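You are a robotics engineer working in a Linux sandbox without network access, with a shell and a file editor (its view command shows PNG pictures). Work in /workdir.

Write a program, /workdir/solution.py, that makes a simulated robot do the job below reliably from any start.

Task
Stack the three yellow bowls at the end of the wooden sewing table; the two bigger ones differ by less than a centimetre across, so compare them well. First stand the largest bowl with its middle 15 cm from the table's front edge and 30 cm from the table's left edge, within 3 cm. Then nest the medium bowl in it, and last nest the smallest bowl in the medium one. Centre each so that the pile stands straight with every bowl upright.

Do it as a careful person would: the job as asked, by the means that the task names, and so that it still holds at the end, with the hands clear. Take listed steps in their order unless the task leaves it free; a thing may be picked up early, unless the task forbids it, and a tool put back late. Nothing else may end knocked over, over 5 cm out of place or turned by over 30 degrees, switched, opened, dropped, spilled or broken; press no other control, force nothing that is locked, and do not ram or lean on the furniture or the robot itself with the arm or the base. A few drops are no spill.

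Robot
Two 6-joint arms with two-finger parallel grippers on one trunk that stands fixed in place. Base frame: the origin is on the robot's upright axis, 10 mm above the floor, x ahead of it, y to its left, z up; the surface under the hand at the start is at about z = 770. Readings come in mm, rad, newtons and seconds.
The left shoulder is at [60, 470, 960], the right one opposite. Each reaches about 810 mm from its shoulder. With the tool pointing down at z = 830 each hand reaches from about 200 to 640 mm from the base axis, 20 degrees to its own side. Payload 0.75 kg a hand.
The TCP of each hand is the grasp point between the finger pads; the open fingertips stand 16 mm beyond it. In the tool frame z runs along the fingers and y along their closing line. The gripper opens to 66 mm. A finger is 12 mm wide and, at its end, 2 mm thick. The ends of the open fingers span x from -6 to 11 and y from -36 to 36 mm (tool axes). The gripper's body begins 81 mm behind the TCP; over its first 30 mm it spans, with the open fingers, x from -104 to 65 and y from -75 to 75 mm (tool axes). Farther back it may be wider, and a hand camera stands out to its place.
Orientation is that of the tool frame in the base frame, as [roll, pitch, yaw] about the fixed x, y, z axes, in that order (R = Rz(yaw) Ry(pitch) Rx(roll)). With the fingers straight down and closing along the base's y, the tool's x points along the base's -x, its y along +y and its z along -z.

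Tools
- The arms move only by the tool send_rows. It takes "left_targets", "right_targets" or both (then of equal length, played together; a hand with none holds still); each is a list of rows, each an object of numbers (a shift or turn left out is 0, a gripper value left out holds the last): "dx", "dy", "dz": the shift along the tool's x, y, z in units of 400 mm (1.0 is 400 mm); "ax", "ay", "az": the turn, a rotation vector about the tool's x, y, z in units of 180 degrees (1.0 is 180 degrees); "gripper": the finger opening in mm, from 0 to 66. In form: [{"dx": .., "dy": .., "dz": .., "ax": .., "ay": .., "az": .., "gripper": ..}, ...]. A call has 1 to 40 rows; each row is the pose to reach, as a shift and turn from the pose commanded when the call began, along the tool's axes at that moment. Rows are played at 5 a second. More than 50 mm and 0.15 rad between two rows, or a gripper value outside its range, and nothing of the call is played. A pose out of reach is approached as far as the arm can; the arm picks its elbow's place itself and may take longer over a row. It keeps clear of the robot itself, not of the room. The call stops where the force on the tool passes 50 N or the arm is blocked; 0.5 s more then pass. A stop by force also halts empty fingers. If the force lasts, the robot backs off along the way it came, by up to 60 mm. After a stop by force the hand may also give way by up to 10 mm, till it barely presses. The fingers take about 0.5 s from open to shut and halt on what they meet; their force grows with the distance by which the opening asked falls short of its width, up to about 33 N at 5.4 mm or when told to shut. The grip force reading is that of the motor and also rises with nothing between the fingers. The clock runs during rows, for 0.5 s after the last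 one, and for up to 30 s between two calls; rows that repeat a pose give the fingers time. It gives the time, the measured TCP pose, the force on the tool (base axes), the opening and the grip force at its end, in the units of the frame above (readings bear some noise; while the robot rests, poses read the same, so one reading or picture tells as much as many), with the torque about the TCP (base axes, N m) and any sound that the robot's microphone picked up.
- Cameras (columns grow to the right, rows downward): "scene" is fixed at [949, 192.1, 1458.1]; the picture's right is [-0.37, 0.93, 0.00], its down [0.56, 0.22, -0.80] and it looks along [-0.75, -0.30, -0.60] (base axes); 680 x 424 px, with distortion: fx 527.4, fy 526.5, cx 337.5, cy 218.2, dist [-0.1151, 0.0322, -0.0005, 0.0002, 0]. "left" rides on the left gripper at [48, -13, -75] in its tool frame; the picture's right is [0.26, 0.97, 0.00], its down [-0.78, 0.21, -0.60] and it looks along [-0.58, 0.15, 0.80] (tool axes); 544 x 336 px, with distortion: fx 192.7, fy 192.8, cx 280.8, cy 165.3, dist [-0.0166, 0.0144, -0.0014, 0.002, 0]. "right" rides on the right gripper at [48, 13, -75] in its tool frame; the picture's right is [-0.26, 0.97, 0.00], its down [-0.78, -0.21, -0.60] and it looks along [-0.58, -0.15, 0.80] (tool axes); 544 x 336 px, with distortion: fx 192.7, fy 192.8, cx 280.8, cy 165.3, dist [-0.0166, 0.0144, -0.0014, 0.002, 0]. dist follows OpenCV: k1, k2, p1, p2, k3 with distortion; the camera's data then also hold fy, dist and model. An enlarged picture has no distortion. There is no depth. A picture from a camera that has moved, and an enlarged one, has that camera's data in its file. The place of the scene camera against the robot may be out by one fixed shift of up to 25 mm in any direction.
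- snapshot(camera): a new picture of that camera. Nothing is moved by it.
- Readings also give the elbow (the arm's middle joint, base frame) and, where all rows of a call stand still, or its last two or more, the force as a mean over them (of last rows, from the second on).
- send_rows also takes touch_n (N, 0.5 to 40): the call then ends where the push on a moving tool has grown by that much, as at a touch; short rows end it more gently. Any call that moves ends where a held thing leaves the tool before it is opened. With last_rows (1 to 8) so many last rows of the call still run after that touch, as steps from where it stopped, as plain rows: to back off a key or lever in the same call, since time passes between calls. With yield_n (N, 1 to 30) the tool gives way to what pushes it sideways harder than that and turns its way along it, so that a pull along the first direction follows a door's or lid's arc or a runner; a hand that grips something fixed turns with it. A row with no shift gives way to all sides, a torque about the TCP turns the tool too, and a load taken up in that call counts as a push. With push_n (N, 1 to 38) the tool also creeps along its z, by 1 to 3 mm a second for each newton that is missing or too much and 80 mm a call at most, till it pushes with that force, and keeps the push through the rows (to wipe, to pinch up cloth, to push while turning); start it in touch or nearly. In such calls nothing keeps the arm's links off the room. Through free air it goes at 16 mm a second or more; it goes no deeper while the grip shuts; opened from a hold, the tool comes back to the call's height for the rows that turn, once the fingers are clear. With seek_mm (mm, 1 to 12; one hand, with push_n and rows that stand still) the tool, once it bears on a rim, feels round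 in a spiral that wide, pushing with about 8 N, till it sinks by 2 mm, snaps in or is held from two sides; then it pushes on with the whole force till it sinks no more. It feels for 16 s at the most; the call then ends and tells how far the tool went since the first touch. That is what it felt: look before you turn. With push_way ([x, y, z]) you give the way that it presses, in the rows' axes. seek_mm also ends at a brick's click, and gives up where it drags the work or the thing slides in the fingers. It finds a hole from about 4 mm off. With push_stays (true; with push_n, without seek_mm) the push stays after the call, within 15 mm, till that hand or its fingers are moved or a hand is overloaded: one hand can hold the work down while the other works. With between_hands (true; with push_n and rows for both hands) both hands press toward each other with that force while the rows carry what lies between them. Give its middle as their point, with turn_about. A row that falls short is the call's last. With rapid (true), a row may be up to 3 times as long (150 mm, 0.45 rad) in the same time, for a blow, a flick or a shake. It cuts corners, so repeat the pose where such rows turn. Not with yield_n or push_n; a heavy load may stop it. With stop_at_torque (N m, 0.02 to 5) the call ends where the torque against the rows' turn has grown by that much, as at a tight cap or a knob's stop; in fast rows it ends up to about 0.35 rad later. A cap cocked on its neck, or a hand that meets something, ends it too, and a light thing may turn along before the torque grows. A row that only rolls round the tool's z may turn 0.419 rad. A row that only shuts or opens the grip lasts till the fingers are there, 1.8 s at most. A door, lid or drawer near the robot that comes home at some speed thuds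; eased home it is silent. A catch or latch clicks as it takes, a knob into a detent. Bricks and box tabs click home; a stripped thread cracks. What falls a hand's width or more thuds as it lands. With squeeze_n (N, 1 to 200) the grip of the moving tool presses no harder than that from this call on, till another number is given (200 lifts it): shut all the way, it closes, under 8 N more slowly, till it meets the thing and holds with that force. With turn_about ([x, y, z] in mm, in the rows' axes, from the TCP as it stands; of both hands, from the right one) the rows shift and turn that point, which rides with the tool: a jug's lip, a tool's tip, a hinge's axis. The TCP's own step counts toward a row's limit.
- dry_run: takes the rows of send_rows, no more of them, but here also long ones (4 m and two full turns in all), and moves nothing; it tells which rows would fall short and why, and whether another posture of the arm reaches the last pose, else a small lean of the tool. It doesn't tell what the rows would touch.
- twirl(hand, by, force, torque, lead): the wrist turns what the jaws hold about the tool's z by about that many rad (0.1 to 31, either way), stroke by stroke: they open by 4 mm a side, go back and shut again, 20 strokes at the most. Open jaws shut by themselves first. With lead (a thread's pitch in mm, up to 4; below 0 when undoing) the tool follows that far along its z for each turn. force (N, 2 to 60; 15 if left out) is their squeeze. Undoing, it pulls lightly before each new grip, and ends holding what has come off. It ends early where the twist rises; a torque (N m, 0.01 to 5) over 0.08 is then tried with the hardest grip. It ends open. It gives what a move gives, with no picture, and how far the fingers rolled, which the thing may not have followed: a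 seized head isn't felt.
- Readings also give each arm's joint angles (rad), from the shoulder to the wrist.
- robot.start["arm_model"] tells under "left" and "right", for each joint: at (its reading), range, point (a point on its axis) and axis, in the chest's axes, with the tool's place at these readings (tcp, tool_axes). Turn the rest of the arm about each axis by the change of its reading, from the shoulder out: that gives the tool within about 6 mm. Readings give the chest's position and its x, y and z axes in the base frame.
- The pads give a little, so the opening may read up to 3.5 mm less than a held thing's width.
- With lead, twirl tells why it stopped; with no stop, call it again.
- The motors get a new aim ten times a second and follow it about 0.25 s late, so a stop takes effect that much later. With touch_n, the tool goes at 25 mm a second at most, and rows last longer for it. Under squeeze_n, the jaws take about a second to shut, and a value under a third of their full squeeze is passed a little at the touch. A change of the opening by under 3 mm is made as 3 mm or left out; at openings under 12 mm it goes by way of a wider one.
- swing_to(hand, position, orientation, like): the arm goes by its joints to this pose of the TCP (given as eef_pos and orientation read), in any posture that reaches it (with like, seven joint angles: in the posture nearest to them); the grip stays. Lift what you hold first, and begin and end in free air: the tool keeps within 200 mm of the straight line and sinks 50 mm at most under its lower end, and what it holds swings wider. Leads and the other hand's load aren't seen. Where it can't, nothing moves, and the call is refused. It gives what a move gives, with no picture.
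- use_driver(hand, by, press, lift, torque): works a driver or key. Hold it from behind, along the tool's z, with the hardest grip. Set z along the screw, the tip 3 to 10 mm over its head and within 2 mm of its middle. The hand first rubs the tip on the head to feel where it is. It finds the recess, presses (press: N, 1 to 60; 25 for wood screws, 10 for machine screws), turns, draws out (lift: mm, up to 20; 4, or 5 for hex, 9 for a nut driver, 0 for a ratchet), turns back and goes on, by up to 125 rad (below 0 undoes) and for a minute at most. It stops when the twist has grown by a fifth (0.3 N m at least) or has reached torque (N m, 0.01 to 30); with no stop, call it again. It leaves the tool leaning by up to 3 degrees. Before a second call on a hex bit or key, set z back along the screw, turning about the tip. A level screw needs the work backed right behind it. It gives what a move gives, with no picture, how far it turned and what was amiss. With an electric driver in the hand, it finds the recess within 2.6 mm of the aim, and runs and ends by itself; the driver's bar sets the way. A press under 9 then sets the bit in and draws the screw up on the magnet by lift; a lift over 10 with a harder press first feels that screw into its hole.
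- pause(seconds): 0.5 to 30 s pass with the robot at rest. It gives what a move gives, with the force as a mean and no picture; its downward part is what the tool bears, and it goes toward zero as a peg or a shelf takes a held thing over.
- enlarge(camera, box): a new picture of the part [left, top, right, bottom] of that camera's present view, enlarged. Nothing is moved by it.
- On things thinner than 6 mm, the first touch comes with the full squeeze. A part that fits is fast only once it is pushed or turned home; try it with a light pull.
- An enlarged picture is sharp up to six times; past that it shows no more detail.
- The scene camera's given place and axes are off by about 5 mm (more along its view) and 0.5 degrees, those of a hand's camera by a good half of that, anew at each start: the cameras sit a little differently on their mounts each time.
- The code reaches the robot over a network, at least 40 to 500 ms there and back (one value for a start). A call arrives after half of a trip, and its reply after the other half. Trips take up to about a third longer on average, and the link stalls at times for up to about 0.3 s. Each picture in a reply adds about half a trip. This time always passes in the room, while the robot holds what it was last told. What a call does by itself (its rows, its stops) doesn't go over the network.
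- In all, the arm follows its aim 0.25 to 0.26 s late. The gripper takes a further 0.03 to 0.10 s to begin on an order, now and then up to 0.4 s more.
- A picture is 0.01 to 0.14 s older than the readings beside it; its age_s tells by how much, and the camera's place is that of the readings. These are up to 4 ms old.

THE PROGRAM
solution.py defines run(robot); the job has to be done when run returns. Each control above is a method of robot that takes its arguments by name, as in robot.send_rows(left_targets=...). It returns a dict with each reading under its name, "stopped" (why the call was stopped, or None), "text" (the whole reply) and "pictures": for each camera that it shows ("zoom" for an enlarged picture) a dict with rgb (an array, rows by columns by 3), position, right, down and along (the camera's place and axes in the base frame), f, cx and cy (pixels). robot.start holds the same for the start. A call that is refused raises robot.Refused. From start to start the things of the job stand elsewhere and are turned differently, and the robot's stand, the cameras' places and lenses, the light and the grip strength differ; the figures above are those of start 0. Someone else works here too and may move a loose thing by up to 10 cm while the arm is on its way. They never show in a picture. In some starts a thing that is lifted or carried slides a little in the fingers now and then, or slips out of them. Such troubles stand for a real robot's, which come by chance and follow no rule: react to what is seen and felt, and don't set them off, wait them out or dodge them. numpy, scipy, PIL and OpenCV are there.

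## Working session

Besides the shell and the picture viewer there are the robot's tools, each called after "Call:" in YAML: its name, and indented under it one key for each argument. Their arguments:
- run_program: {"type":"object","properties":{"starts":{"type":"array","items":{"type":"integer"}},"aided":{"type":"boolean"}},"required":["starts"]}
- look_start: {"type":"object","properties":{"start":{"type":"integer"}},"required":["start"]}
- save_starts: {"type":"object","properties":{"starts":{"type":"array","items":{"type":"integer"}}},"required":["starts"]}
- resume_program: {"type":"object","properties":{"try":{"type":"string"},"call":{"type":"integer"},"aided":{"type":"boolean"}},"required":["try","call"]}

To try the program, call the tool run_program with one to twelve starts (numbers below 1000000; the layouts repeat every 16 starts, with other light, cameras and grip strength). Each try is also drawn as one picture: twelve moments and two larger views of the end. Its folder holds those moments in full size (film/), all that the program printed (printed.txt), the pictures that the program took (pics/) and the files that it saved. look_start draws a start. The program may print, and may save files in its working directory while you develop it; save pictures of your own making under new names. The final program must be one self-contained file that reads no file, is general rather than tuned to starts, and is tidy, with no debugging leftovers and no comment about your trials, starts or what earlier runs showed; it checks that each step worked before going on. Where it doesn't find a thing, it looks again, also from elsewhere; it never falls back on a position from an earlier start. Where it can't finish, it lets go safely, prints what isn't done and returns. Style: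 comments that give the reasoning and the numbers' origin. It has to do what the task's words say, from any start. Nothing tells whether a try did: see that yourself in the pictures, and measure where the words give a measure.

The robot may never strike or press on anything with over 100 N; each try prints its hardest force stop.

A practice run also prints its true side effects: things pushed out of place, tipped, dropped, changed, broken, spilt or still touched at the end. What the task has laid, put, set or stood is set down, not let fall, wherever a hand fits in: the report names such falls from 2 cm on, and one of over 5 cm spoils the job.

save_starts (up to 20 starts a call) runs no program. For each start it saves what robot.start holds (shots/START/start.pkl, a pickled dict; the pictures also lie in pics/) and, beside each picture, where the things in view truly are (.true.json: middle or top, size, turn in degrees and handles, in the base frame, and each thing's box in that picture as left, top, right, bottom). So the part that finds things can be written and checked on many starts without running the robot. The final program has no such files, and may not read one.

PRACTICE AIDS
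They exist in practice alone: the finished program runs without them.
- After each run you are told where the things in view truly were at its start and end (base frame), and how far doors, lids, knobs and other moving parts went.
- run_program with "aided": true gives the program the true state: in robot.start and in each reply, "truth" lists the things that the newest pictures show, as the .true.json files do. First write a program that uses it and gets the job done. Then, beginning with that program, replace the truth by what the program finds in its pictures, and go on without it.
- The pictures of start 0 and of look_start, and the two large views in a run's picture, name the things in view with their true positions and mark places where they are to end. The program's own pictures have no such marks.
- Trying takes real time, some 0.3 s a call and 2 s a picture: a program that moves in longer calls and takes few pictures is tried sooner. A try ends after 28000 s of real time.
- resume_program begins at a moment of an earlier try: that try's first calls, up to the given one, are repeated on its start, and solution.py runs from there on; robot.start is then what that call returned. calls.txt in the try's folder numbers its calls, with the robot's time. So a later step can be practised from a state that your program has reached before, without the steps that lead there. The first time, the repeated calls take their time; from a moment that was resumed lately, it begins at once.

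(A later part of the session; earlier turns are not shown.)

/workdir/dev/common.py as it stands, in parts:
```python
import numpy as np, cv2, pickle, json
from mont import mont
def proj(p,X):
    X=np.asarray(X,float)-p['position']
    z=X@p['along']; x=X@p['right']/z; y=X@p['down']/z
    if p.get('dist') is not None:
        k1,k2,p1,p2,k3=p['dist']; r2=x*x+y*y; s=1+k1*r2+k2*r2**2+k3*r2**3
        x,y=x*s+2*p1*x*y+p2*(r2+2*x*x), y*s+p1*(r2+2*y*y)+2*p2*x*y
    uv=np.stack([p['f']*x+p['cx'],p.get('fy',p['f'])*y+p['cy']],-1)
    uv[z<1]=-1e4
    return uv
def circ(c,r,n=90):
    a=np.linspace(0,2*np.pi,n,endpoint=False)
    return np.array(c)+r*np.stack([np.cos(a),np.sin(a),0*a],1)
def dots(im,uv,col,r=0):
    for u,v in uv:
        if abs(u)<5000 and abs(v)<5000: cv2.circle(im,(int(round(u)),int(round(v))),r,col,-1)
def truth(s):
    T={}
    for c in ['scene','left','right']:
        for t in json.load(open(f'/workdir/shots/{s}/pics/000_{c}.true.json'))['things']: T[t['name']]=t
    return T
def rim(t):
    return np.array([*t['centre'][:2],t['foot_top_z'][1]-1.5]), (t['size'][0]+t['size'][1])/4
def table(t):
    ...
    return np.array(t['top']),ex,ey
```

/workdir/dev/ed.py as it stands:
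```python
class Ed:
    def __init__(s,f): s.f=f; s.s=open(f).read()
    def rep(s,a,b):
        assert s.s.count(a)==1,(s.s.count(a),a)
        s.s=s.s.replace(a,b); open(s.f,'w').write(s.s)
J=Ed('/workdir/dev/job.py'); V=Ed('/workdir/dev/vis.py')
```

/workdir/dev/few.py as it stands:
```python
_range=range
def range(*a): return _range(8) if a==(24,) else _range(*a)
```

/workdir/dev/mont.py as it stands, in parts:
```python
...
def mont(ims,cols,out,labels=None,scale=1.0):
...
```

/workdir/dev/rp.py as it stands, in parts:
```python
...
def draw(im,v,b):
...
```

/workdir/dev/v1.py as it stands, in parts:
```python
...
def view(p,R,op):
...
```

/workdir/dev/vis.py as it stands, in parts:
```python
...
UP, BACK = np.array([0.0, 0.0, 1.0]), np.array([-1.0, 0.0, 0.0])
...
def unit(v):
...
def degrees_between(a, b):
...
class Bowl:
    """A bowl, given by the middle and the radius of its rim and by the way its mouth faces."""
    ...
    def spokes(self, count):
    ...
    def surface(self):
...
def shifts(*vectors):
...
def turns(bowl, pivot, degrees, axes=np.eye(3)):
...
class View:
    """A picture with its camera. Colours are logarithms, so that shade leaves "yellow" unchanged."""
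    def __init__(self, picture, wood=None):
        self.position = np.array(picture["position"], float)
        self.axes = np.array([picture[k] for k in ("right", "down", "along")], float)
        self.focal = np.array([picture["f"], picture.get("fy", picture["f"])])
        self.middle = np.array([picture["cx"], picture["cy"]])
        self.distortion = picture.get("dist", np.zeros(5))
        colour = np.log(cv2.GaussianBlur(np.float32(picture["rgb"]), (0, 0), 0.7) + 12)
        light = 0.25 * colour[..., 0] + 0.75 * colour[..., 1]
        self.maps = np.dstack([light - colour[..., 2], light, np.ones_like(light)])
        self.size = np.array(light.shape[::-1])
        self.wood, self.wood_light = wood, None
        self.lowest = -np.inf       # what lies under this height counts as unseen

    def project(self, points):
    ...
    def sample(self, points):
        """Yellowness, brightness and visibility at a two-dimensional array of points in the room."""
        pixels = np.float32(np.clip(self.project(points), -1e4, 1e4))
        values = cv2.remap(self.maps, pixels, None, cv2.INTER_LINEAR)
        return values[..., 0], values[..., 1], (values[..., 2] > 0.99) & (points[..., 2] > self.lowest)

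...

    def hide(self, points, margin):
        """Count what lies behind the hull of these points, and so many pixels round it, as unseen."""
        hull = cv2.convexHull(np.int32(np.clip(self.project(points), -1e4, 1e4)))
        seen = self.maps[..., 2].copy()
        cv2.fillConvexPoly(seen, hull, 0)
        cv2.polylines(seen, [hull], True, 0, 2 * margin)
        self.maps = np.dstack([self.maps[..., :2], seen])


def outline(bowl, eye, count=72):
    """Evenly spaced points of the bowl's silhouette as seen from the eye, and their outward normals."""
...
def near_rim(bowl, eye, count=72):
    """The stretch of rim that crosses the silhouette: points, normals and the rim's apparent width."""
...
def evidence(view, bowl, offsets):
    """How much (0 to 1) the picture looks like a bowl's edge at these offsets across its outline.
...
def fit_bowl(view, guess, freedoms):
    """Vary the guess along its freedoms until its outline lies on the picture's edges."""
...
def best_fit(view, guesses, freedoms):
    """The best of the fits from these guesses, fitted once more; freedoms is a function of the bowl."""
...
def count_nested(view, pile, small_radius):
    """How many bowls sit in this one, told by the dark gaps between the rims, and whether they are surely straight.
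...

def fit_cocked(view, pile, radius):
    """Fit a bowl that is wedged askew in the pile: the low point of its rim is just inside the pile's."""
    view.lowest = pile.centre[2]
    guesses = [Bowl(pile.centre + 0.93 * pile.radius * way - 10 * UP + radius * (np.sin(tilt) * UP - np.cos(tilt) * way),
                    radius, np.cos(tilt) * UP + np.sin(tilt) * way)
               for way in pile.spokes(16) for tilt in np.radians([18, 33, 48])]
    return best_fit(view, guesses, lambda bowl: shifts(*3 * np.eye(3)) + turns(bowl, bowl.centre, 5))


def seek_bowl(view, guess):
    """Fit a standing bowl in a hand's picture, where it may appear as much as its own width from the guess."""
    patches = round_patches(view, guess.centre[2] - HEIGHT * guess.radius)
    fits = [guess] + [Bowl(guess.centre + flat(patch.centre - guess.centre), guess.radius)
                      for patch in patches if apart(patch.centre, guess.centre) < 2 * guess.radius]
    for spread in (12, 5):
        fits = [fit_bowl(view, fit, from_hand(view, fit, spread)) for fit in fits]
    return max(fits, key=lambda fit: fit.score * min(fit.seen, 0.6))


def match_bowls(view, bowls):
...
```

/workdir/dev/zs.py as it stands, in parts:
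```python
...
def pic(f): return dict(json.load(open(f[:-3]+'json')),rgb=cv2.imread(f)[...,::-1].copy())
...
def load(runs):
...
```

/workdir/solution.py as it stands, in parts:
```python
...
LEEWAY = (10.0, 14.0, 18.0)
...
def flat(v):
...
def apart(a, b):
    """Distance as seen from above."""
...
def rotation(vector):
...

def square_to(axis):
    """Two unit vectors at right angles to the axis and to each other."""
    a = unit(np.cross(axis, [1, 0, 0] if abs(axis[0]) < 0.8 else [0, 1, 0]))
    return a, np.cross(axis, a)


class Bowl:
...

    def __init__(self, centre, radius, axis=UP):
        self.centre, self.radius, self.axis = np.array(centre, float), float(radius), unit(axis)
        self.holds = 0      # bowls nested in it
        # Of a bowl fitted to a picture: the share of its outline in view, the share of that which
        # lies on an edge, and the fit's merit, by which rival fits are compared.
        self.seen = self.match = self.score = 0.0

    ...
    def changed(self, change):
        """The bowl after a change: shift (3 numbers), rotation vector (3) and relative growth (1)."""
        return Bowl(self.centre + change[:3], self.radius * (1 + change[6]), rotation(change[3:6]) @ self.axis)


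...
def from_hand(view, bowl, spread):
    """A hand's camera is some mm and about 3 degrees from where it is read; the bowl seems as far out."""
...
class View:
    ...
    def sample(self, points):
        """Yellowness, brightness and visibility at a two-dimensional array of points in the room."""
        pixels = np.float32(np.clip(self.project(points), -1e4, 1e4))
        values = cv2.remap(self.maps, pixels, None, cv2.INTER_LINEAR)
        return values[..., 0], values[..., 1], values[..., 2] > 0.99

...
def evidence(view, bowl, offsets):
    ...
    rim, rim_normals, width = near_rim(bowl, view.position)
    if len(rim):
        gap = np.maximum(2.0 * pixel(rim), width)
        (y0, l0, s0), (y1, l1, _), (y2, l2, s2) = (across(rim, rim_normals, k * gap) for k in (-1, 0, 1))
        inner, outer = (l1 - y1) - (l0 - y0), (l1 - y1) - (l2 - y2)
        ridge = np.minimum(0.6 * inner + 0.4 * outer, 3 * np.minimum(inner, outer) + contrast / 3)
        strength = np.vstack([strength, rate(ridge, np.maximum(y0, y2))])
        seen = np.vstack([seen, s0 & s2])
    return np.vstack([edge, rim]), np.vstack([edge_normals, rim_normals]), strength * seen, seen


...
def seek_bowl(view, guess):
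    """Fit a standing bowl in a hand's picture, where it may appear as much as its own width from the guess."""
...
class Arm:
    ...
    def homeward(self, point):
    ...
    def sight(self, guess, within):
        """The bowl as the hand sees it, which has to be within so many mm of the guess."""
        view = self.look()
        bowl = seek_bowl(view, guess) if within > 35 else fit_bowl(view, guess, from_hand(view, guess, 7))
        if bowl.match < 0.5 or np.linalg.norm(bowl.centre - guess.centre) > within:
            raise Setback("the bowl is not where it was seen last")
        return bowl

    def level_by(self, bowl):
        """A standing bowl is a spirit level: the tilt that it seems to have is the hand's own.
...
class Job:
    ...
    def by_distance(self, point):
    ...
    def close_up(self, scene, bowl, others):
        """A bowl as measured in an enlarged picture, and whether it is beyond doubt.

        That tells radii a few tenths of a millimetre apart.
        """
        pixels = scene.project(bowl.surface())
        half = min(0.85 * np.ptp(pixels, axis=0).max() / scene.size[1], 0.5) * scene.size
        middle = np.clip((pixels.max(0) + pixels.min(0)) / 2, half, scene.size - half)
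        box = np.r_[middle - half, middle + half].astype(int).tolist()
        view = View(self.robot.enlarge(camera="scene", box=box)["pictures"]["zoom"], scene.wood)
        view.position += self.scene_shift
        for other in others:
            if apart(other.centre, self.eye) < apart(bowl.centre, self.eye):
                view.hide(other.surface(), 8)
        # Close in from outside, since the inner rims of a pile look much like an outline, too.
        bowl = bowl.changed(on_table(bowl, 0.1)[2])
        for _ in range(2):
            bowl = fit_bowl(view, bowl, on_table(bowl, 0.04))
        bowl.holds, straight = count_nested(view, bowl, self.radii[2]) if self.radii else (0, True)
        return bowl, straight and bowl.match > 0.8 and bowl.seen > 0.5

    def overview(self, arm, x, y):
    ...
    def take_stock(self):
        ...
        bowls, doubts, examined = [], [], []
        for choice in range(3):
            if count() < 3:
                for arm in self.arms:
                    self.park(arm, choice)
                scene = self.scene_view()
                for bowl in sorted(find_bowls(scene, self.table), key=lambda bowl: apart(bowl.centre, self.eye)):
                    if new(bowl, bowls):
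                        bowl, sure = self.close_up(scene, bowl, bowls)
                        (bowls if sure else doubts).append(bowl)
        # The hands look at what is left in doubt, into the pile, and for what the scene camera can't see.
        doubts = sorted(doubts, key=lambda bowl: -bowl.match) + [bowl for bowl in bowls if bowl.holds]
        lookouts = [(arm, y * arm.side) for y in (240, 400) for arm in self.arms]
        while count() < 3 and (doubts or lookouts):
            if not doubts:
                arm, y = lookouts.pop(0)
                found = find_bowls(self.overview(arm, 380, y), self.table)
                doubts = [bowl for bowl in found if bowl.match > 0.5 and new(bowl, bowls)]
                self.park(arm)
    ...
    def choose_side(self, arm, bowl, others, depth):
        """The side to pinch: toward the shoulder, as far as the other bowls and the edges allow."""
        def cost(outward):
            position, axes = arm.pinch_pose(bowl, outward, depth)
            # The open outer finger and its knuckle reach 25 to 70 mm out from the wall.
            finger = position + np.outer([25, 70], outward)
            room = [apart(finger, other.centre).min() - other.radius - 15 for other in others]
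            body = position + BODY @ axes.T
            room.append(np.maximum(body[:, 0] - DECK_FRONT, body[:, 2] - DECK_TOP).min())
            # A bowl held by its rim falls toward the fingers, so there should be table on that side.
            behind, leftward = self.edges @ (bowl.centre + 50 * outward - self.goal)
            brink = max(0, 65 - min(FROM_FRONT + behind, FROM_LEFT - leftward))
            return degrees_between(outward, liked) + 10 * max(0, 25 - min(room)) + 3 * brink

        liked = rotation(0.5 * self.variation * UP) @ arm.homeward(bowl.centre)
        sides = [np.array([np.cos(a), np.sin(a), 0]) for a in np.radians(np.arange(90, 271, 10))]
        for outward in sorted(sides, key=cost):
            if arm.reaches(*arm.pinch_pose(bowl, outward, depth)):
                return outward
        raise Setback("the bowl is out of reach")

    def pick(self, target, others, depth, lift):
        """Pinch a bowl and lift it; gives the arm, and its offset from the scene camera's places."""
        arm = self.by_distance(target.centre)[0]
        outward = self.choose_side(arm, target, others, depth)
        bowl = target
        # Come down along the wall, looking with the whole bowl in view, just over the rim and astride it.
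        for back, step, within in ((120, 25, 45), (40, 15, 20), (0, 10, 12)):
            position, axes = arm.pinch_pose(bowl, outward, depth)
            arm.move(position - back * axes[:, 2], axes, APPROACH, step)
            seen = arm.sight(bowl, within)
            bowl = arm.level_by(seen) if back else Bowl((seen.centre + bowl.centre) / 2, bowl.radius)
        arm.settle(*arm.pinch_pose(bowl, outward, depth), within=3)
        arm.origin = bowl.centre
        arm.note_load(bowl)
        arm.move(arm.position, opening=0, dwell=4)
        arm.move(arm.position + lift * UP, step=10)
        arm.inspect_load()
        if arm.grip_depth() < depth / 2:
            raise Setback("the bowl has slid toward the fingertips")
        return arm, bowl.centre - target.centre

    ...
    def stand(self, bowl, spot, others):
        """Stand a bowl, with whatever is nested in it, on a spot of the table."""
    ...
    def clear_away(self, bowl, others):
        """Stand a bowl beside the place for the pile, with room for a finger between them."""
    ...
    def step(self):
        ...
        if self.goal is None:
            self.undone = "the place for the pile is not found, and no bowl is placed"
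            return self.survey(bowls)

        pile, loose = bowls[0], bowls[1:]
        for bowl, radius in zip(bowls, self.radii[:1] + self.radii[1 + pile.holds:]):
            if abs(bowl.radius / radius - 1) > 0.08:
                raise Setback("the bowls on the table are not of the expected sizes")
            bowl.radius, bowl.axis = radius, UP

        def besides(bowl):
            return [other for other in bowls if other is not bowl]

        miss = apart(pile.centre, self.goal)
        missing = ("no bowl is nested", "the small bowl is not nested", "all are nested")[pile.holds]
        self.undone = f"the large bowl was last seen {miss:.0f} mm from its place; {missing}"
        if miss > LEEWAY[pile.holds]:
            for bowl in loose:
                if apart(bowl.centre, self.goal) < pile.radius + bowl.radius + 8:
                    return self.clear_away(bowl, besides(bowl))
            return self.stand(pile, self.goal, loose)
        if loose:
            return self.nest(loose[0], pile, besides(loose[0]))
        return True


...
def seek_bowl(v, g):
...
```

```bash
cd /workdir/dev; cp vis.py old/vis_c9.py; cp job.py old/job_c9.py; python3 - <<'E'
from ed import *
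a=V.s[V.s.index('def fit_cocked'):V.s.index('def seek_bowl')]
V.rep(a,'''def fit_cocked(view, pile, radius):
    """The best fit of a bowl that is wedged askew in the pile, the low point of its rim just inside the pile's."""
    def freedoms(bowl):
        return shifts(*3 * np.eye(3)) + turns(bowl, bowl.centre, 5)

    view.lowest = pile.centre[2]
    fits = []
    for way in pile.spokes(16):
        low_point = pile.centre + 0.93 * pile.radius * way - 10 * UP
        for tilt in np.radians([18, 33, 48]):
            axis = np.cos(tilt) * UP + np.sin(tilt) * way
            guess = Bowl(low_point + radius * unit(UP - axis[2] * axis), radius, axis)
            fits.append(fit_bowl(view, guess, freedoms(guess)))
    # Fits that have come level have caught on the pile's own rim.
    fits.sort(key=lambda fit: -fit.score * (degrees_between(fit.axis, UP) > 12))
    return best_fit(view, fits[:1], freedoms)


''')
E
cat > t32.py <<'E'
from zs import *
from vis import *
from rp import draw,mont
import time
np.set_printoptions(precision=0,suppress=True)
nm=lambda z:z['f'].split('/')[3][1:3]+':'+z['f'].split('/')[3][9:]+':'+z['f'][-12:-9]
runs=[int(x) for x in sys.argv[1:]]
Z=[z for z in load(runs) if z['b'][1]>66 and z['m']>.5 and z['atgoal']]
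U=[]
for z in Z:
    if all(np.linalg.norm(z['b'][0]-u['b'][0])>3 or z['n']!=u['n'] or nm(z)[:-4]!=nm(u)[:-4] for u in U): U.append(z)
def f(z):
    v=View(pic(z['f']),z['wood']); p=Bowl(*z['b']); c=count_nested(v,p,.76*p.radius); t=time.time(); b=fit_cocked(v,p,p.radius*.95); t=time.time()-t
    return (nm(z),round(z['m'],2),c[0],int(c[1]),b.middle-p.middle,'tilt',round(degrees_between(b.axis,UP)),'head',round(np.degrees(np.arctan2(*b.axis[1::-1]))),round(b.match,2),round(b.score,2),round(b.seen,2),round(t,1))
with Pool(2) as P: R=P.map(f,U)
print(len(R))
for r in sorted([r for r in R if r[6]>9],key=lambda r:-r[10])[:18]: print(*r)
E
python3 t32.py 24 25 26 28 34
```

```text
28
34:168:089 0.99 1 0 [ 2.  7. 23.] tilt 22 head -111 0.96 0.65 0.47 1.2
24:28:178 0.86 1 0 [-7. 14. 50.] tilt 47 head -76 0.93 0.62 0.58 1.1
34:168:056 0.99 0 1 [ 1.  8. 25.] tilt 20 head 39 0.95 0.55 0.79 1.2
24:28:083 0.81 1 0 [ 8. 13. 53.] tilt 45 head -125 0.93 0.51 0.62 1.1
25:28:085 0.81 1 0 [ 8. 13. 53.] tilt 45 head -125 0.89 0.51 0.62 1.1
26:28:116 0.81 1 1 [ 9. 16. 54.] tilt 47 head -119 0.96 0.51 0.65 1.1
28:28:084 0.82 1 0 [ 8. 13. 53.] tilt 45 head -125 0.89 0.51 0.62 1.1
26:28:085 0.87 1 1 [ 7. 15. 54.] tilt 47 head -116 0.83 0.48 0.67 1.1
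24:28:148 0.89 1 1 [ 7. 21. 55.] tilt 49 head -102 0.94 0.47 0.75 1.0
26:28:090 0.87 1 1 [ 6. 15. 54.] tilt 47 head -116 0.8 0.47 0.69 1.2
28:28:117 0.87 1 0 [15. -2. 55.] tilt 45 head 160 0.7 0.47 0.64 1.1
34:163:124 1.0 2 1 [-9. -8. 51.] tilt 51 head -34 0.9 0.46 0.72 1.2
34:163:089 0.98 1 1 [12.  1. 48.] tilt 46 head -91 0.92 0.45 0.74 1.2
34:163:055 0.97 0 1 [ 3.  3. 48.] tilt 49 head -71 0.8 0.37 0.71 1.1
34:165:127 1.0 2 1 [14. -2. 58.] tilt 45 head -173 0.68 0.34 0.56 1.1
34:169:219 1.0 2 1 [10. -9. 31.] tilt 28 head 103 0.5 0.3 0.62 1.0
34:169:190 0.97 1 1 [-1. -4. 32.] tilt 22 head 66 0.55 0.29 0.76 1.1
24:28:239 1.0 1 1 [ 7.  6. 55.] tilt 43 head -156 0.51 0.28 0.65 1.1
```

```bash
cd /workdir/dev; time python3 t32.py 16 17 18 19 30 33
```

```text
81
33:168:119 0.98 2 1 [-0.  8. 25.] tilt 21 head 37 0.93 0.59 0.78 1.1
19:22:085 0.96 1 1 [11.  1. 22.] tilt 11 head 2 0.96 0.58 0.72 1.0
33:168:087 0.94 1 1 [-2.  9. 26.] tilt 23 head 33 0.98 0.58 0.76 1.1
18:6:103 1.0 0 1 [-2. -3. 50.] tilt 50 head 67 0.88 0.56 0.69 1.1
33:168:055 1.0 0 1 [ 1.  8. 25.] tilt 21 head 38 0.93 0.53 0.79 1.1
33:167:123 0.99 2 1 [ -2. -13.  40.] tilt 31 head 81 0.85 0.48 0.31 1.1
33:163:085 0.98 1 1 [11.  1. 48.] tilt 45 head -88 0.91 0.46 0.74 1.1
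19:17:113 1.0 1 1 [-2.  1. 47.] tilt 49 head -69 0.88 0.45 0.69 1.1
19:16:053 1.0 0 1 [ 9.  5. 53.] tilt 50 head -56 0.82 0.44 0.71 1.1
19:16:086 0.98 1 1 [ 9.  6. 51.] tilt 47 head -62 0.78 0.44 0.71 1.1
19:17:147 1.0 2 1 [-2.  1. 47.] tilt 51 head -69 0.82 0.42 0.69 1.1
19:23:118 0.95 1 1 [ 2. -2. 30.] tilt 19 head 88 0.59 0.41 0.72 1.1
19:17:081 1.0 0 1 [-2.  3. 50.] tilt 52 head -70 0.92 0.39 0.71 1.1
33:163:053 0.94 0 1 [ 3.  3. 48.] tilt 49 head -71 0.8 0.37 0.69 1.1
17:46:086 0.95 1 1 [ 9. -9. 14.] tilt 18 head 112 0.6 0.36 0.45 1.1
19:18:125 0.99 2 1 [ 1. 13. 25.] tilt 18 head -4 0.76 0.36 0.64 1.0
30:21:119 0.98 2 1 [  6. -12.  34.] tilt 27 head 86 0.6 0.36 0.62 1.1
19:24:098 0.98 1 1 [-14.   4.  36.] tilt 27 head 6 0.66 0.34 0.71 1.1
real	0m50.101s
user	1m29.979s
sys	0m0.511s
```

```bash
cd /workdir/dev; cat > t33.py <<'E'
from zs import *
from vis import *
from rp import draw,mont
nm=lambda z:z['f'].split('/')[3][1:3]+':'+z['f'].split('/')[3][9:]+':'+z['f'][-12:-9]
want=sys.argv[1:]
Z={nm(z):z for z in load(sorted({int(w[:2]) for w in want}))}
def f(w):
    z=Z[w]; v=View(pic(z['f']),z['wood']); p=Bowl(*z['b']); b=fit_cocked(v,p,p.radius*.95); im=cv2.imread(z['f']); draw(im,v,b); return im[:,130:550]
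with Pool(2) as P: R=P.map(f,want)
mont(R,4,'a.png',want,scale=.7)
E
python3 t33.py 33:168:119 19:22:085 18:6:103 33:167:123 33:163:085 19:17:113 34:168:089 24:28:083
```

```text
(no output)
```

View /workdir/dev/a.png

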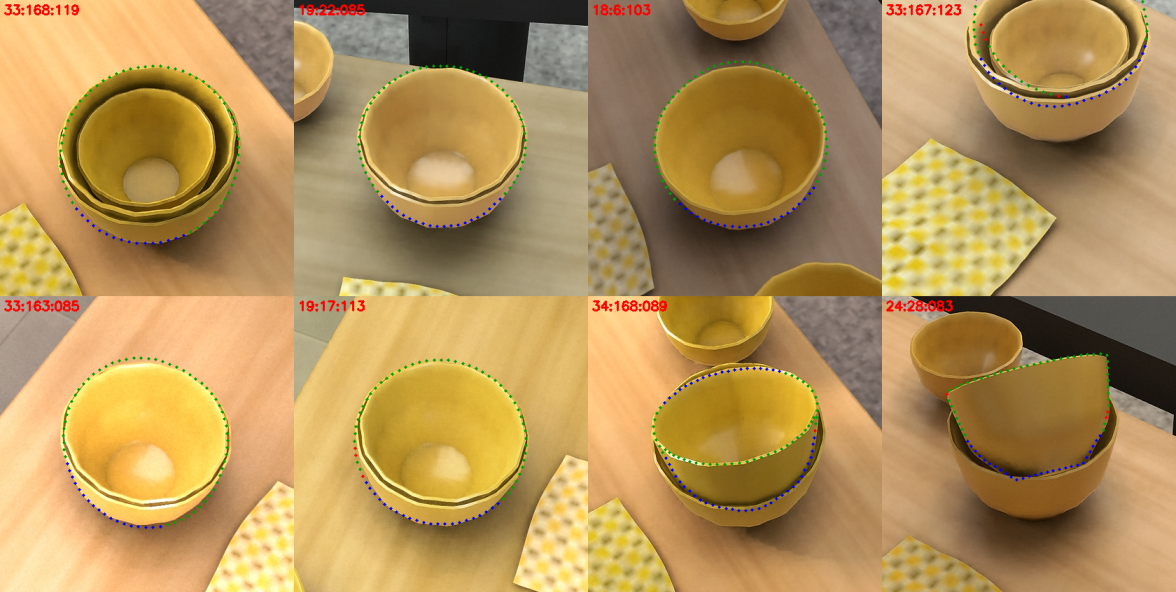

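```bash
cd /workdir/dev; python3 - <<'E'
from ed import *
a=V.s[V.s.index('def fit_cocked'):V.s.index('def seek_bowl')]
V.rep(a,'''def fit_cocked(view, pile, radius):
    """The best fit of a bowl that is wedged askew in the pile, the low point of its rim just inside the pile's."""
    def freedoms(bowl):
        return shifts(*3 * np.eye(3)) + turns(bowl, bowl.centre, 5)

    # Only edges count that a straight pile does not explain: over its rim, and 7 mm off its own.
    view.lowest = pile.centre[2]
    margin = round(7 * view.focal[0] / np.linalg.norm(pile.centre - view.position))
    for points in (pile.surface(), pile.centre + pile.radius * pile.spokes(48)):
        view.hide(points, margin, border_only=True)
    guesses = []
    for way in pile.spokes(16):
        low_point = pile.centre + 0.93 * pile.radius * way - 10 * UP
        for tilt in np.radians([18, 33, 48]):
            axis = np.cos(tilt) * UP + np.sin(tilt) * way
            guesses.append(Bowl(low_point + radius * unit(UP - axis[2] * axis), radius, axis))
    bowl = max((fit_bowl(view, guess, freedoms(guess)) for guess in guesses), key=lambda fit: fit.score * min(fit.seen, 0.25))
    return fit_bowl(view, bowl, freedoms(bowl))


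''')
V.rep('''    def hide(self, points, margin):''','''    def hide(self, points, margin, border_only=False):''')
V.rep('''        cv2.fillConvexPoly(seen, hull, 0)
''','''        if not border_only:
            cv2.fillConvexPoly(seen, hull, 0)
''')
E
python3 t32.py 24 25 26 28 34 | head -16;  python3 t32.py 16 17 18 19 30 33 | head -8
```

```text
28
34:168:089 0.99 1 0 [ 2. 10. 22.] tilt 25 head -110 0.96 0.74 0.27 1.0
24:28:178 0.86 1 0 [-1. 18. 56.] tilt 47 head -76 0.98 0.64 0.46 1.0
26:28:116 0.81 1 1 [ 7. 11. 55.] tilt 45 head -124 0.76 0.5 0.35 1.0
28:28:117 0.87 1 0 [13. -3. 54.] tilt 45 head 160 0.75 0.49 0.47 1.0
24:28:083 0.81 1 0 [ 8.  8. 56.] tilt 43 head -130 0.68 0.45 0.39 1.1
25:28:085 0.81 1 0 [ 8.  8. 56.] tilt 44 head -130 0.76 0.45 0.4 1.1
28:28:084 0.82 1 0 [ 8.  8. 56.] tilt 44 head -130 0.68 0.45 0.39 1.0
34:163:124 1.0 2 1 [ -4. -12.  14.] tilt 14 head 95 0.85 0.45 0.27 1.0
34:169:219 1.0 2 1 [11. -4. 15.] tilt 10 head 179 0.68 0.34 0.35 1.1
34:167:117 0.99 1 1 [15. -4. 58.] tilt 48 head 175 0.67 0.32 0.17 1.0
26:28:085 0.87 1 1 [ 7.  5. 59.] tilt 45 head -133 0.52 0.31 0.56 1.0
26:28:090 0.87 1 1 [10.  7. 59.] tilt 47 head -132 0.51 0.3 0.57 1.0
34:165:127 1.0 2 1 [11.  3. 57.] tilt 46 head -175 0.57 0.3 0.39 1.0
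24:28:148 0.89 1 1 [-14.  -1.  20.] tilt 20 head 0 0.4 0.25 0.33 1.1
24:28:239 1.0 1 1 [  4. -11.  18.] tilt 13 head 113 0.44 0.22 0.33 1.1
81
33:168:087 0.94 1 1 [-9.  8. 15.] tilt 10 head -43 0.83 0.53 0.13 1.0
33:163:130 1.0 2 1 [ -2. -12.  13.] tilt 14 head 100 0.88 0.45 0.26 1.0
19:17:147 1.0 2 1 [-8. -9. 13.] tilt 12 head 68 0.78 0.44 0.24 1.1
33:168:119 0.98 2 1 [ 0. 13. 15.] tilt 15 head -112 0.81 0.42 0.27 1.1
19:16:119 0.99 2 1 [11.  6. 16.] tilt 12 head -176 0.78 0.4 0.28 1.1
19:22:117 0.98 2 1 [ 4. 13. 15.] tilt 12 head -123 0.87 0.4 0.24 1.0
19:24:132 0.97 2 1 [-3. 12. 15.] tilt 14 head -92 0.77 0.4 0.27 1.1
```

```bash
cd /workdir/dev; cp old/vis_c9.py vis.py; python3 - <<'E'
from ed import *
a=V.s[V.s.index('def fit_cocked'):V.s.index('def seek_bowl')]
V.rep(a,'''def fit_cocked(view, pile, radius):
    """The best fit of a bowl that is wedged askew in the pile, the low point of its rim just inside the pile's."""
    def fit(bowl):
        return fit_bowl(view, bowl, shifts(*3 * np.eye(3)) + turns(bowl, bowl.centre, 5))

    def distinct(bowl):
        """A bowl that is nearly level, or faces the camera, has much the same outline as the pile itself."""
        return degrees_between(bowl.axis, UP) > 12 and degrees_between(bowl.axis, view.position - bowl.centre) > 28

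    view.lowest = pile.centre[2]
    fits = []
    for way in pile.spokes(16):
        low_point = pile.centre + 0.93 * pile.radius * way - 10 * UP
        for tilt in np.radians([18, 33, 48]):
            axis = np.cos(tilt) * UP + np.sin(tilt) * way
            fits.append(fit(fit(Bowl(low_point + radius * unit(UP - axis[2] * axis), radius, axis))))
    return max(filter(distinct, fits), key=lambda bowl: bowl.score)


''')
E
python3 t32.py 24 25 26 28 34 | head -15;  python3 t32.py 16 17 18 19 30 33 | head -8
```

```text
28
34:168:089 0.99 1 0 [ 2.  7. 23.] tilt 23 head -112 1.0 0.65 0.47 2.0
24:28:178 0.86 1 0 [-5. 15. 52.] tilt 47 head -76 0.95 0.62 0.59 2.1
34:167:117 0.99 1 1 [-4. -3. 13.] tilt 15 head 40 1.0 0.57 0.2 2.1
24:28:083 0.81 1 0 [ 8. 13. 54.] tilt 45 head -125 0.84 0.52 0.62 2.0
25:28:085 0.81 1 0 [ 8. 13. 54.] tilt 45 head -125 0.89 0.52 0.62 2.1
28:28:084 0.82 1 0 [ 8. 13. 54.] tilt 45 head -124 0.91 0.52 0.62 2.0
26:28:116 0.81 1 1 [ 7. 14. 54.] tilt 46 head -119 0.91 0.5 0.65 2.0
26:28:085 0.87 1 1 [ 7. 16. 52.] tilt 49 head -117 0.83 0.49 0.64 2.1
26:28:090 0.87 1 1 [ 7. 16. 52.] tilt 49 head -117 0.83 0.49 0.64 2.2
28:28:117 0.87 1 0 [11. -8. 51.] tilt 46 head 160 0.73 0.48 0.6 2.1
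24:28:148 0.89 1 1 [ 5. 19. 56.] tilt 48 head -101 0.85 0.47 0.72 2.1
34:163:124 1.0 2 1 [ -1. -12.  24.] tilt 13 head 17 0.94 0.43 0.73 2.1
34:163:089 0.98 1 1 [ 9. -5. 25.] tilt 12 head -129 0.9 0.4 0.74 2.2
34:165:127 1.0 2 1 [13. -3. 57.] tilt 45 head -173 0.67 0.34 0.58 2.1
81
33:168:119 0.98 2 1 [ 2. 12. 27.] tilt 13 head -10 0.86 0.53 0.73 2.0
33:167:123 0.99 2 1 [ -2. -13.  40.] tilt 32 head 81 0.81 0.48 0.31 2.1
19:20:120 0.99 2 1 [12. -0. 22.] tilt 16 head 92 0.78 0.41 0.59 2.1
19:22:117 0.98 2 1 [11. -5. 26.] tilt 15 head 85 0.73 0.41 0.73 2.1
19:23:118 0.95 1 1 [ 3. -2. 31.] tilt 19 head 92 0.58 0.41 0.7 1.9
33:163:130 1.0 2 1 [ 8. -5. 27.] tilt 20 head -132 0.89 0.41 0.66 2.0
19:24:098 0.98 1 1 [11.  4. 26.] tilt 13 head 119 0.88 0.4 0.74 2.0
```

```bash
cd /workdir/dev; python3 - <<'E'
from ed import *
a=V.s[V.s.index('def fit_cocked'):V.s.index('def seek_bowl')]
V.rep(a,'''def fit_cocked(view, pile, radius):
    """The best fit of a bowl that is wedged askew in the pile, the low point of its rim just inside the pile's."""
    def fit(bowl):
        return fit_bowl(view, bowl, shifts(*3 * np.eye(3)) + turns(bowl, bowl.centre, 5))

    def news(bowl):
        """Points of the outline that lie on an edge less those that don't, away from the pile's own edges."""
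        points, _, strength, seen = evidence(view, bowl, np.arange(-2.5, 3, 0.5))
        gaps = np.linalg.norm(np.cross((points - view.position)[:, None], explained), axis=2).min(1)
        return np.sign(strength.max(1) - 0.25)[seen.all(1) & (gaps > 7)].sum()

    explained = unit(np.vstack([outline(pile, view.position)[0], near_rim(pile, view.position)[0]]) - view.position)
    view.lowest = pile.centre[2]
    fits = []
    for way in pile.spokes(16):
        low_point = pile.centre + 0.93 * pile.radius * way - 10 * UP
        for tilt in np.radians([18, 33, 48]):
            axis = np.cos(tilt) * UP + np.sin(tilt) * way
            fits.append(fit(fit(Bowl(low_point + radius * unit(UP - axis[2] * axis), radius, axis))))
    b = max(fits, key=lambda b: b.score * min(news(b), 15)); b.seen = news(b)
    return b


''')
E
sed -i 's/if r\[6\]>9\],key=lambda r:-r\[10\]/],key=lambda r:-r[11]/' t32.py
python3 t32.py 24 25 26 28 34 | head -15;  python3 t32.py 16 17 18 19 30 33 | head -8
```

```text
28
24:28:178 0.86 1 0 [-5. 15. 52.] tilt 47 head -76 0.95 0.62 48.0 2.1
28:28:117 0.87 1 0 [11. -8. 51.] tilt 46 head 160 0.73 0.48 31.0 2.2
34:168:089 0.99 1 0 [ 2.  7. 23.] tilt 23 head -112 1.0 0.65 28.0 2.2
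24:28:148 0.89 1 1 [ 5. 19. 56.] tilt 48 head -101 0.85 0.47 26.0 2.1
34:163:124 1.0 2 1 [ 6. -7. 24.] tilt 12 head 160 0.91 0.41 21.0 2.2
26:28:116 0.81 1 1 [ 7. 14. 54.] tilt 46 head -119 0.91 0.5 19.0 2.1
24:28:083 0.81 1 0 [ 8. 13. 54.] tilt 45 head -125 0.84 0.52 15.0 2.1
25:28:085 0.81 1 0 [ 8. 13. 54.] tilt 45 head -125 0.89 0.52 15.0 2.0
26:28:090 0.87 1 1 [ 5. 14. 54.] tilt 46 head -116 0.87 0.49 15.0 2.1
28:28:084 0.82 1 0 [ 5.  9. 54.] tilt 42 head -127 0.83 0.49 15.0 2.1
34:169:219 1.0 2 1 [ 2.  5. 13.] tilt 2 head -89 1.0 0.66 14.0 2.0
26:28:085 0.87 1 1 [ 4. 11. 54.] tilt 44 head -119 0.79 0.48 12.0 2.1
34:163:089 0.98 1 1 [ 6. -8. 23.] tilt 4 head 172 0.98 0.41 12.0 2.1
34:167:134 1.0 1 1 [ 3.  2. 13.] tilt 2 head 99 0.84 0.57 10.0 2.2
81
19:25:088 0.92 1 1 [-1.  5. 11.] tilt 2 head -68 0.94 0.65 26.0 2.1
19:25:100 0.93 1 1 [-1.  3. 10.] tilt 2 head -62 0.98 0.65 26.0 2.2
33:163:130 1.0 2 1 [ 6. -7. 24.] tilt 11 head 162 0.88 0.42 26.0 2.3
19:25:135 0.97 2 1 [-1.  3. 10.] tilt 2 head -80 0.98 0.69 25.0 2.2
30:92:098 0.93 1 1 [ 3.  3. 12.] tilt 2 head -136 0.9 0.47 23.0 2.3
33:164:149 0.92 2 1 [ 3.  1. 11.] tilt 2 head -155 0.98 0.7 23.0 2.2
33:166:151 0.99 2 1 [-1. -5. 12.] tilt 3 head 60 1.0 0.65 21.0 2.2
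```

```bash
cd /workdir/dev; sed -i 's/\[r for r in R \],key/[r for r in R if r[6]>10],key/' t32.py; grep -n sorted t32.py;  python3 t32.py 10 11 12 13 14 15 16 17 18 19 30 33 34 2>&1| head -12
```

```text
17:for r in sorted([r for r in R if r[6]>10],key=lambda r:-r[11])[:18]: print(*r)
170
34:168:089 0.99 1 0 [ 2.  7. 23.] tilt 23 head -112 1.0 0.65 28.0 2.0
33:163:130 1.0 2 1 [ 6. -7. 24.] tilt 11 head 162 0.88 0.42 26.0 2.1
34:163:124 1.0 2 1 [ 6. -7. 24.] tilt 12 head 160 0.91 0.41 21.0 2.1
19:22:117 0.98 2 1 [10. -3. 23.] tilt 12 head 99 0.76 0.4 16.0 2.2
11:11:119 0.97 2 1 [-1. 13. 25.] tilt 13 head -15 0.79 0.41 13.0 2.3
30:21:119 0.98 2 1 [15.  7. 56.] tilt 47 head -141 0.75 0.32 13.0 2.2
19:20:120 0.99 2 1 [12. -0. 22.] tilt 16 head 92 0.78 0.41 12.0 2.2
10:5:146 0.99 2 1 [ 0. 17. 59.] tilt 52 head -88 0.66 0.31 10.0 2.3
10:2:142 1.0 2 1 [-11.  12.  60.] tilt 52 head -29 0.43 0.22 9.0 2.2
17:28:131 1.0 2 1 [14. -4. 59.] tilt 49 head -172 0.66 0.3 9.0 2.2
19:18:125 0.99 2 1 [-1. 11. 24.] tilt 15 head -19 0.74 0.32 8.0 2.2
```

```bash
cd /workdir/dev; python3 - <<'E'
from ed import *
a=V.s[V.s.index('def fit_cocked'):V.s.index('def seek_bowl')]
V.rep(a,'''def find_cocked(view, pile, radius):
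    """A bowl that is wedged askew in the pile, the low point of its rim just inside the pile's; or None."""
    def fit(bowl):
        return fit_bowl(view, bowl, shifts(*3 * np.eye(3)) + turns(bowl, bowl.centre, 5))

    def own_edges(bowl):
        """Points of the outline that lie on an edge, less those that don't, away from the pile's edges."""
        points, _, strength, seen = evidence(view, bowl, np.arange(-2.5, 3, 0.5))
        gaps = np.linalg.norm(np.cross((points - view.position)[:, None], pile_edges), axis=2).min(1)
        return np.sign(strength.max(1) - 0.25)[seen.all(1) & (gaps > 7)].sum()

    pile_edges = unit(np.vstack([outline(pile, view.position)[0], near_rim(pile, view.position)[0]]) - view.position)
    fits = []
    for way in pile.spokes(16):
        low_point = pile.centre + 0.93 * pile.radius * way - 10 * UP
        for tilt in np.radians([18, 33, 48]):
            axis = np.cos(tilt) * UP + np.sin(tilt) * way
            fits.append(fit(fit(Bowl(low_point + radius * uphill(axis), radius, axis, sunk_in=pile))))
    bowl = max(fits, key=lambda bowl: bowl.score * min(own_edges(bowl), 15))
    return bowl if own_edges(bowl) > 10 and degrees_between(bowl.axis, UP) > 12 else None


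''')
V.rep('''        self.lowest = -np.inf       # what lies under this height counts as unseen
''','')
V.rep('(values[..., 2] > 0.99) & (points[..., 2] > self.lowest)','values[..., 2] > 0.99')
V.rep('''def square_to(axis):''','''def uphill(axis):
    """The steepest way up in the plane at right angles to the axis."""
    return unit(UP - axis[2] * axis)


def square_to(axis):''')
V.rep('''    def __init__(self, centre, radius, axis=UP):
        self.centre, self.radius, self.axis = np.array(centre, float), float(radius), unit(axis)
        self.holds = 0      # bowls nested in it
''','''    def __init__(self, centre, radius, axis=UP, sunk_in=None):
        self.centre, self.radius, self.axis = np.array(centre, float), float(radius), unit(axis)
        self.holds = 0              # how many bowls are nested in it
        self.sunk_in = sunk_in      # the bowl in which it is cocked, and which hides its lower part
''')
V.rep('''        return Bowl(self.centre + change[:3], self.radius * (1 + change[6]), rotation(change[3:6]) @ self.axis)
''','''        axis = rotation(change[3:6]) @ self.axis
        return Bowl(self.centre + change[:3], self.radius * (1 + change[6]), axis, self.sunk_in)
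''')
V.rep('''    return np.vstack([edge, rim]), np.vstack([edge_normals, rim_normals]), strength * seen, seen
''','''    points = np.vstack([edge, rim])
    if bowl.sunk_in:
        seen[points[:, 2] < bowl.sunk_in.centre[2]] = False
    return points, np.vstack([edge_normals, rim_normals]), strength * seen, seen
''')
# job
J.rep('''        bowl = seek_bowl(view, guess) if within > 35 else fit_bowl(view, guess, from_hand(view, guess, 7))
''','''        if within > 35 and not guess.sunk_in:
            bowl = seek_bowl(view, guess)
        else:
            bowl = fit_bowl(view, guess, from_hand(view, guess, 7))
''')
J.rep('''        """A bowl as measured in an enlarged picture, and whether it is beyond doubt.

        That tells radii a few tenths of a millimetre apart.
        """''','''        """A bowl as measured in an enlarged picture, with any that is cocked in it, and whether that is sure.

        The picture tells radii a few tenths of a millimetre apart.
        """''')
J.rep('''        return bowl, straight and bowl.match > 0.8 and bowl.seen > 0.5
''','''        if self.radii and apart(bowl.centre, self.goal) < 100 and bowl.holds < 2 and bowl.match > 0.65:
            if cocked := find_cocked(view, bowl, self.radii[1]):
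                bowl.holds = 0
                return [bowl, cocked], True
        return [bowl], straight and bowl.match > 0.8 and bowl.seen > 0.5
''')
J.rep('''                        bowl, sure = self.close_up(scene, bowl, bowls)
                        (bowls if sure else doubts).append(bowl)
''','''                        found, sure = self.close_up(scene, bowl, bowls)
                        (bowls if sure else doubts).extend(found)
''')
J.rep('''            room = [apart(finger, other.centre).min() - other.radius - 15 for other in others]
''','''            room = [apart(finger, other.centre).min() - other.radius - 15 for other in others if other != bowl.sunk_in]
''')
J.rep('''        liked = rotation(0.5 * self.variation * UP) @ arm.homeward(bowl.centre)
        sides = [np.array([np.cos(a), np.sin(a), 0]) for a in np.radians(np.arange(90, 271, 10))]
''','''        liked = -flat(bowl.axis) if bowl.sunk_in else arm.homeward(bowl.centre)
        liked = rotation(0.5 * self.variation * UP) @ liked
        sides = [np.array([np.cos(a), np.sin(a), 0]) for a in np.radians(np.arange(70, 291, 10))]
''')
J.rep('''        arm = self.by_distance(target.centre)[0]
        outward''','''        # Of a cocked bowl, only the high side is free: the arm on that side takes it.
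        arm = self.by_distance(target.centre - 1000 * flat(target.axis))[0]
        outward''')
J.rep('''            bowl = arm.level_by(seen) if back else Bowl((seen.centre + bowl.centre) / 2, bowl.radius)
''','''            if back:
                bowl = seen if seen.sunk_in else arm.level_by(seen)
            else:
                bowl = Bowl((seen.centre + bowl.centre) / 2, bowl.radius, bowl.axis)
''')
J.rep('''            bowl.radius, bowl.axis = radius, UP
''','''            bowl.radius, bowl.axis = radius, bowl.axis if bowl.sunk_in else UP
''')
J.rep('''        if miss > LEEWAY[pile.holds]:
            for bowl in loose:
                if apart(bowl.centre, self.goal) < pile.radius + bowl.radius + 8:
                    return self.clear_away(bowl, besides(bowl))
            return self.stand(pile, self.goal, loose)
''','''        misplaced = miss > LEEWAY[pile.holds]
        for bowl in loose:
            if bowl.sunk_in or misplaced and apart(bowl.centre, self.goal) < pile.radius + bowl.radius + 8:
                return self.clear_away(bowl, besides(bowl))
        if misplaced:
            return self.stand(pile, self.goal, loose)
''')
E
python3 mkrun.py 34:168 few.py; python3 -m py_compile ../solution.py
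```

```text
(no output)
```

Call:
resume_program:
  try: "034_start168"
  call: 74
  aided: true

```text
start 168: the program ran to its end; ended at 231 s after 114 calls; force stops 0; side effects: none; picture: runs/035_start168/film.png
truly, at the start (base frame, mm): large bowl middle [512.0, -182.0, 821.0], turned 84.0 degrees; sewing table top top [445.0, -1090.0, 775.0], turned -96.0 degrees; medium bowl middle [476.0, 222.0, 819.0], turned -68.0 degrees; small bowl middle [365.0, -146.0, 809.0], turned 84.0 degrees; hem piece middle [638.0, -2.0, 775.0], its own corners [[713.0, -85.0, 776.0], [732.0, 52.0, 776.0], [567.0, 77.0, 776.0], [548.0, -60.0, 777.0]], 100% lying open; marking chalk middle [601.0, -202.0, 779.0], turned -137.0 degrees
truly, at the end (base frame, mm): large bowl middle [454.0, 10.0, 821.0], turned 110.0 degrees; sewing table top top [445.0, -1090.0, 775.0], turned -96.0 degrees; medium bowl middle [454.0, 10.0, 831.0], turned -34.0 degrees; small bowl middle [452.0, 9.0, 827.0], turned 69.0 degrees; pattern weight middle [597.0, -423.0, 794.0], turned 84.0 degrees; pattern weight middle [623.0, -365.0, 794.0], turned 84.0 degrees; tracing sheet middle [600.0, -584.0, 775.0], its own corners [[682.0, -663.0, 775.0], [696.0, -524.0, 775.0], [518.0, -505.0, 775.0], [503.0, -644.0, 776.0]], 100% lying open; pattern weight middle [610.0, -303.0, 794.0], turned 84.0 degrees; coat button middle [614.0, -263.0, 777.0], turned 107.0 degrees
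truly, parts that move: hand crank machine crank turns from 0 (shut) to 360 (open) degrees: 0 at the start, 0 to 0 on the way, 0 at the end; hand crank machine bobbin drawer slides from 0 (shut) to 55 (open) mm: 0 at the start, 0 to 0 on the way, 0 at the end; light pad key slides from 0 (shut) to 3 (open) mm: -0 at the start, -0 to -0 on the way, -0 at the end; hand crank machine needle bar slides from 0 (shut) to 24 (open) mm: 0 at the start, 0 to 0 on the way, 0 at the end; hand crank machine feed dog slides from -3 (shut) to 3 (open) mm: 0 at the start, 0 to 0 on the way, 0 at the end; zippers drawer slides from 0 (shut) to 328 (open) mm: 0 at the start, 0 to 0 on the way, 0 at the end; hand crank machine foot lever turns from 0 (shut) to 50 (open) degrees: 0 at the start, 0 to 0 on the way, 0 at the end; hand crank machine presser foot slides from 0 (shut) to 13 (open) mm: 0 at the start, 0 to 0 on the way, 0 at the end
Setback: the left arm fell short (no reason given).
Setback: the left arm fell short (no reason given).
Setback: the bowl is not in the fingers.
Done: the three bowls stand nested at their place.
```

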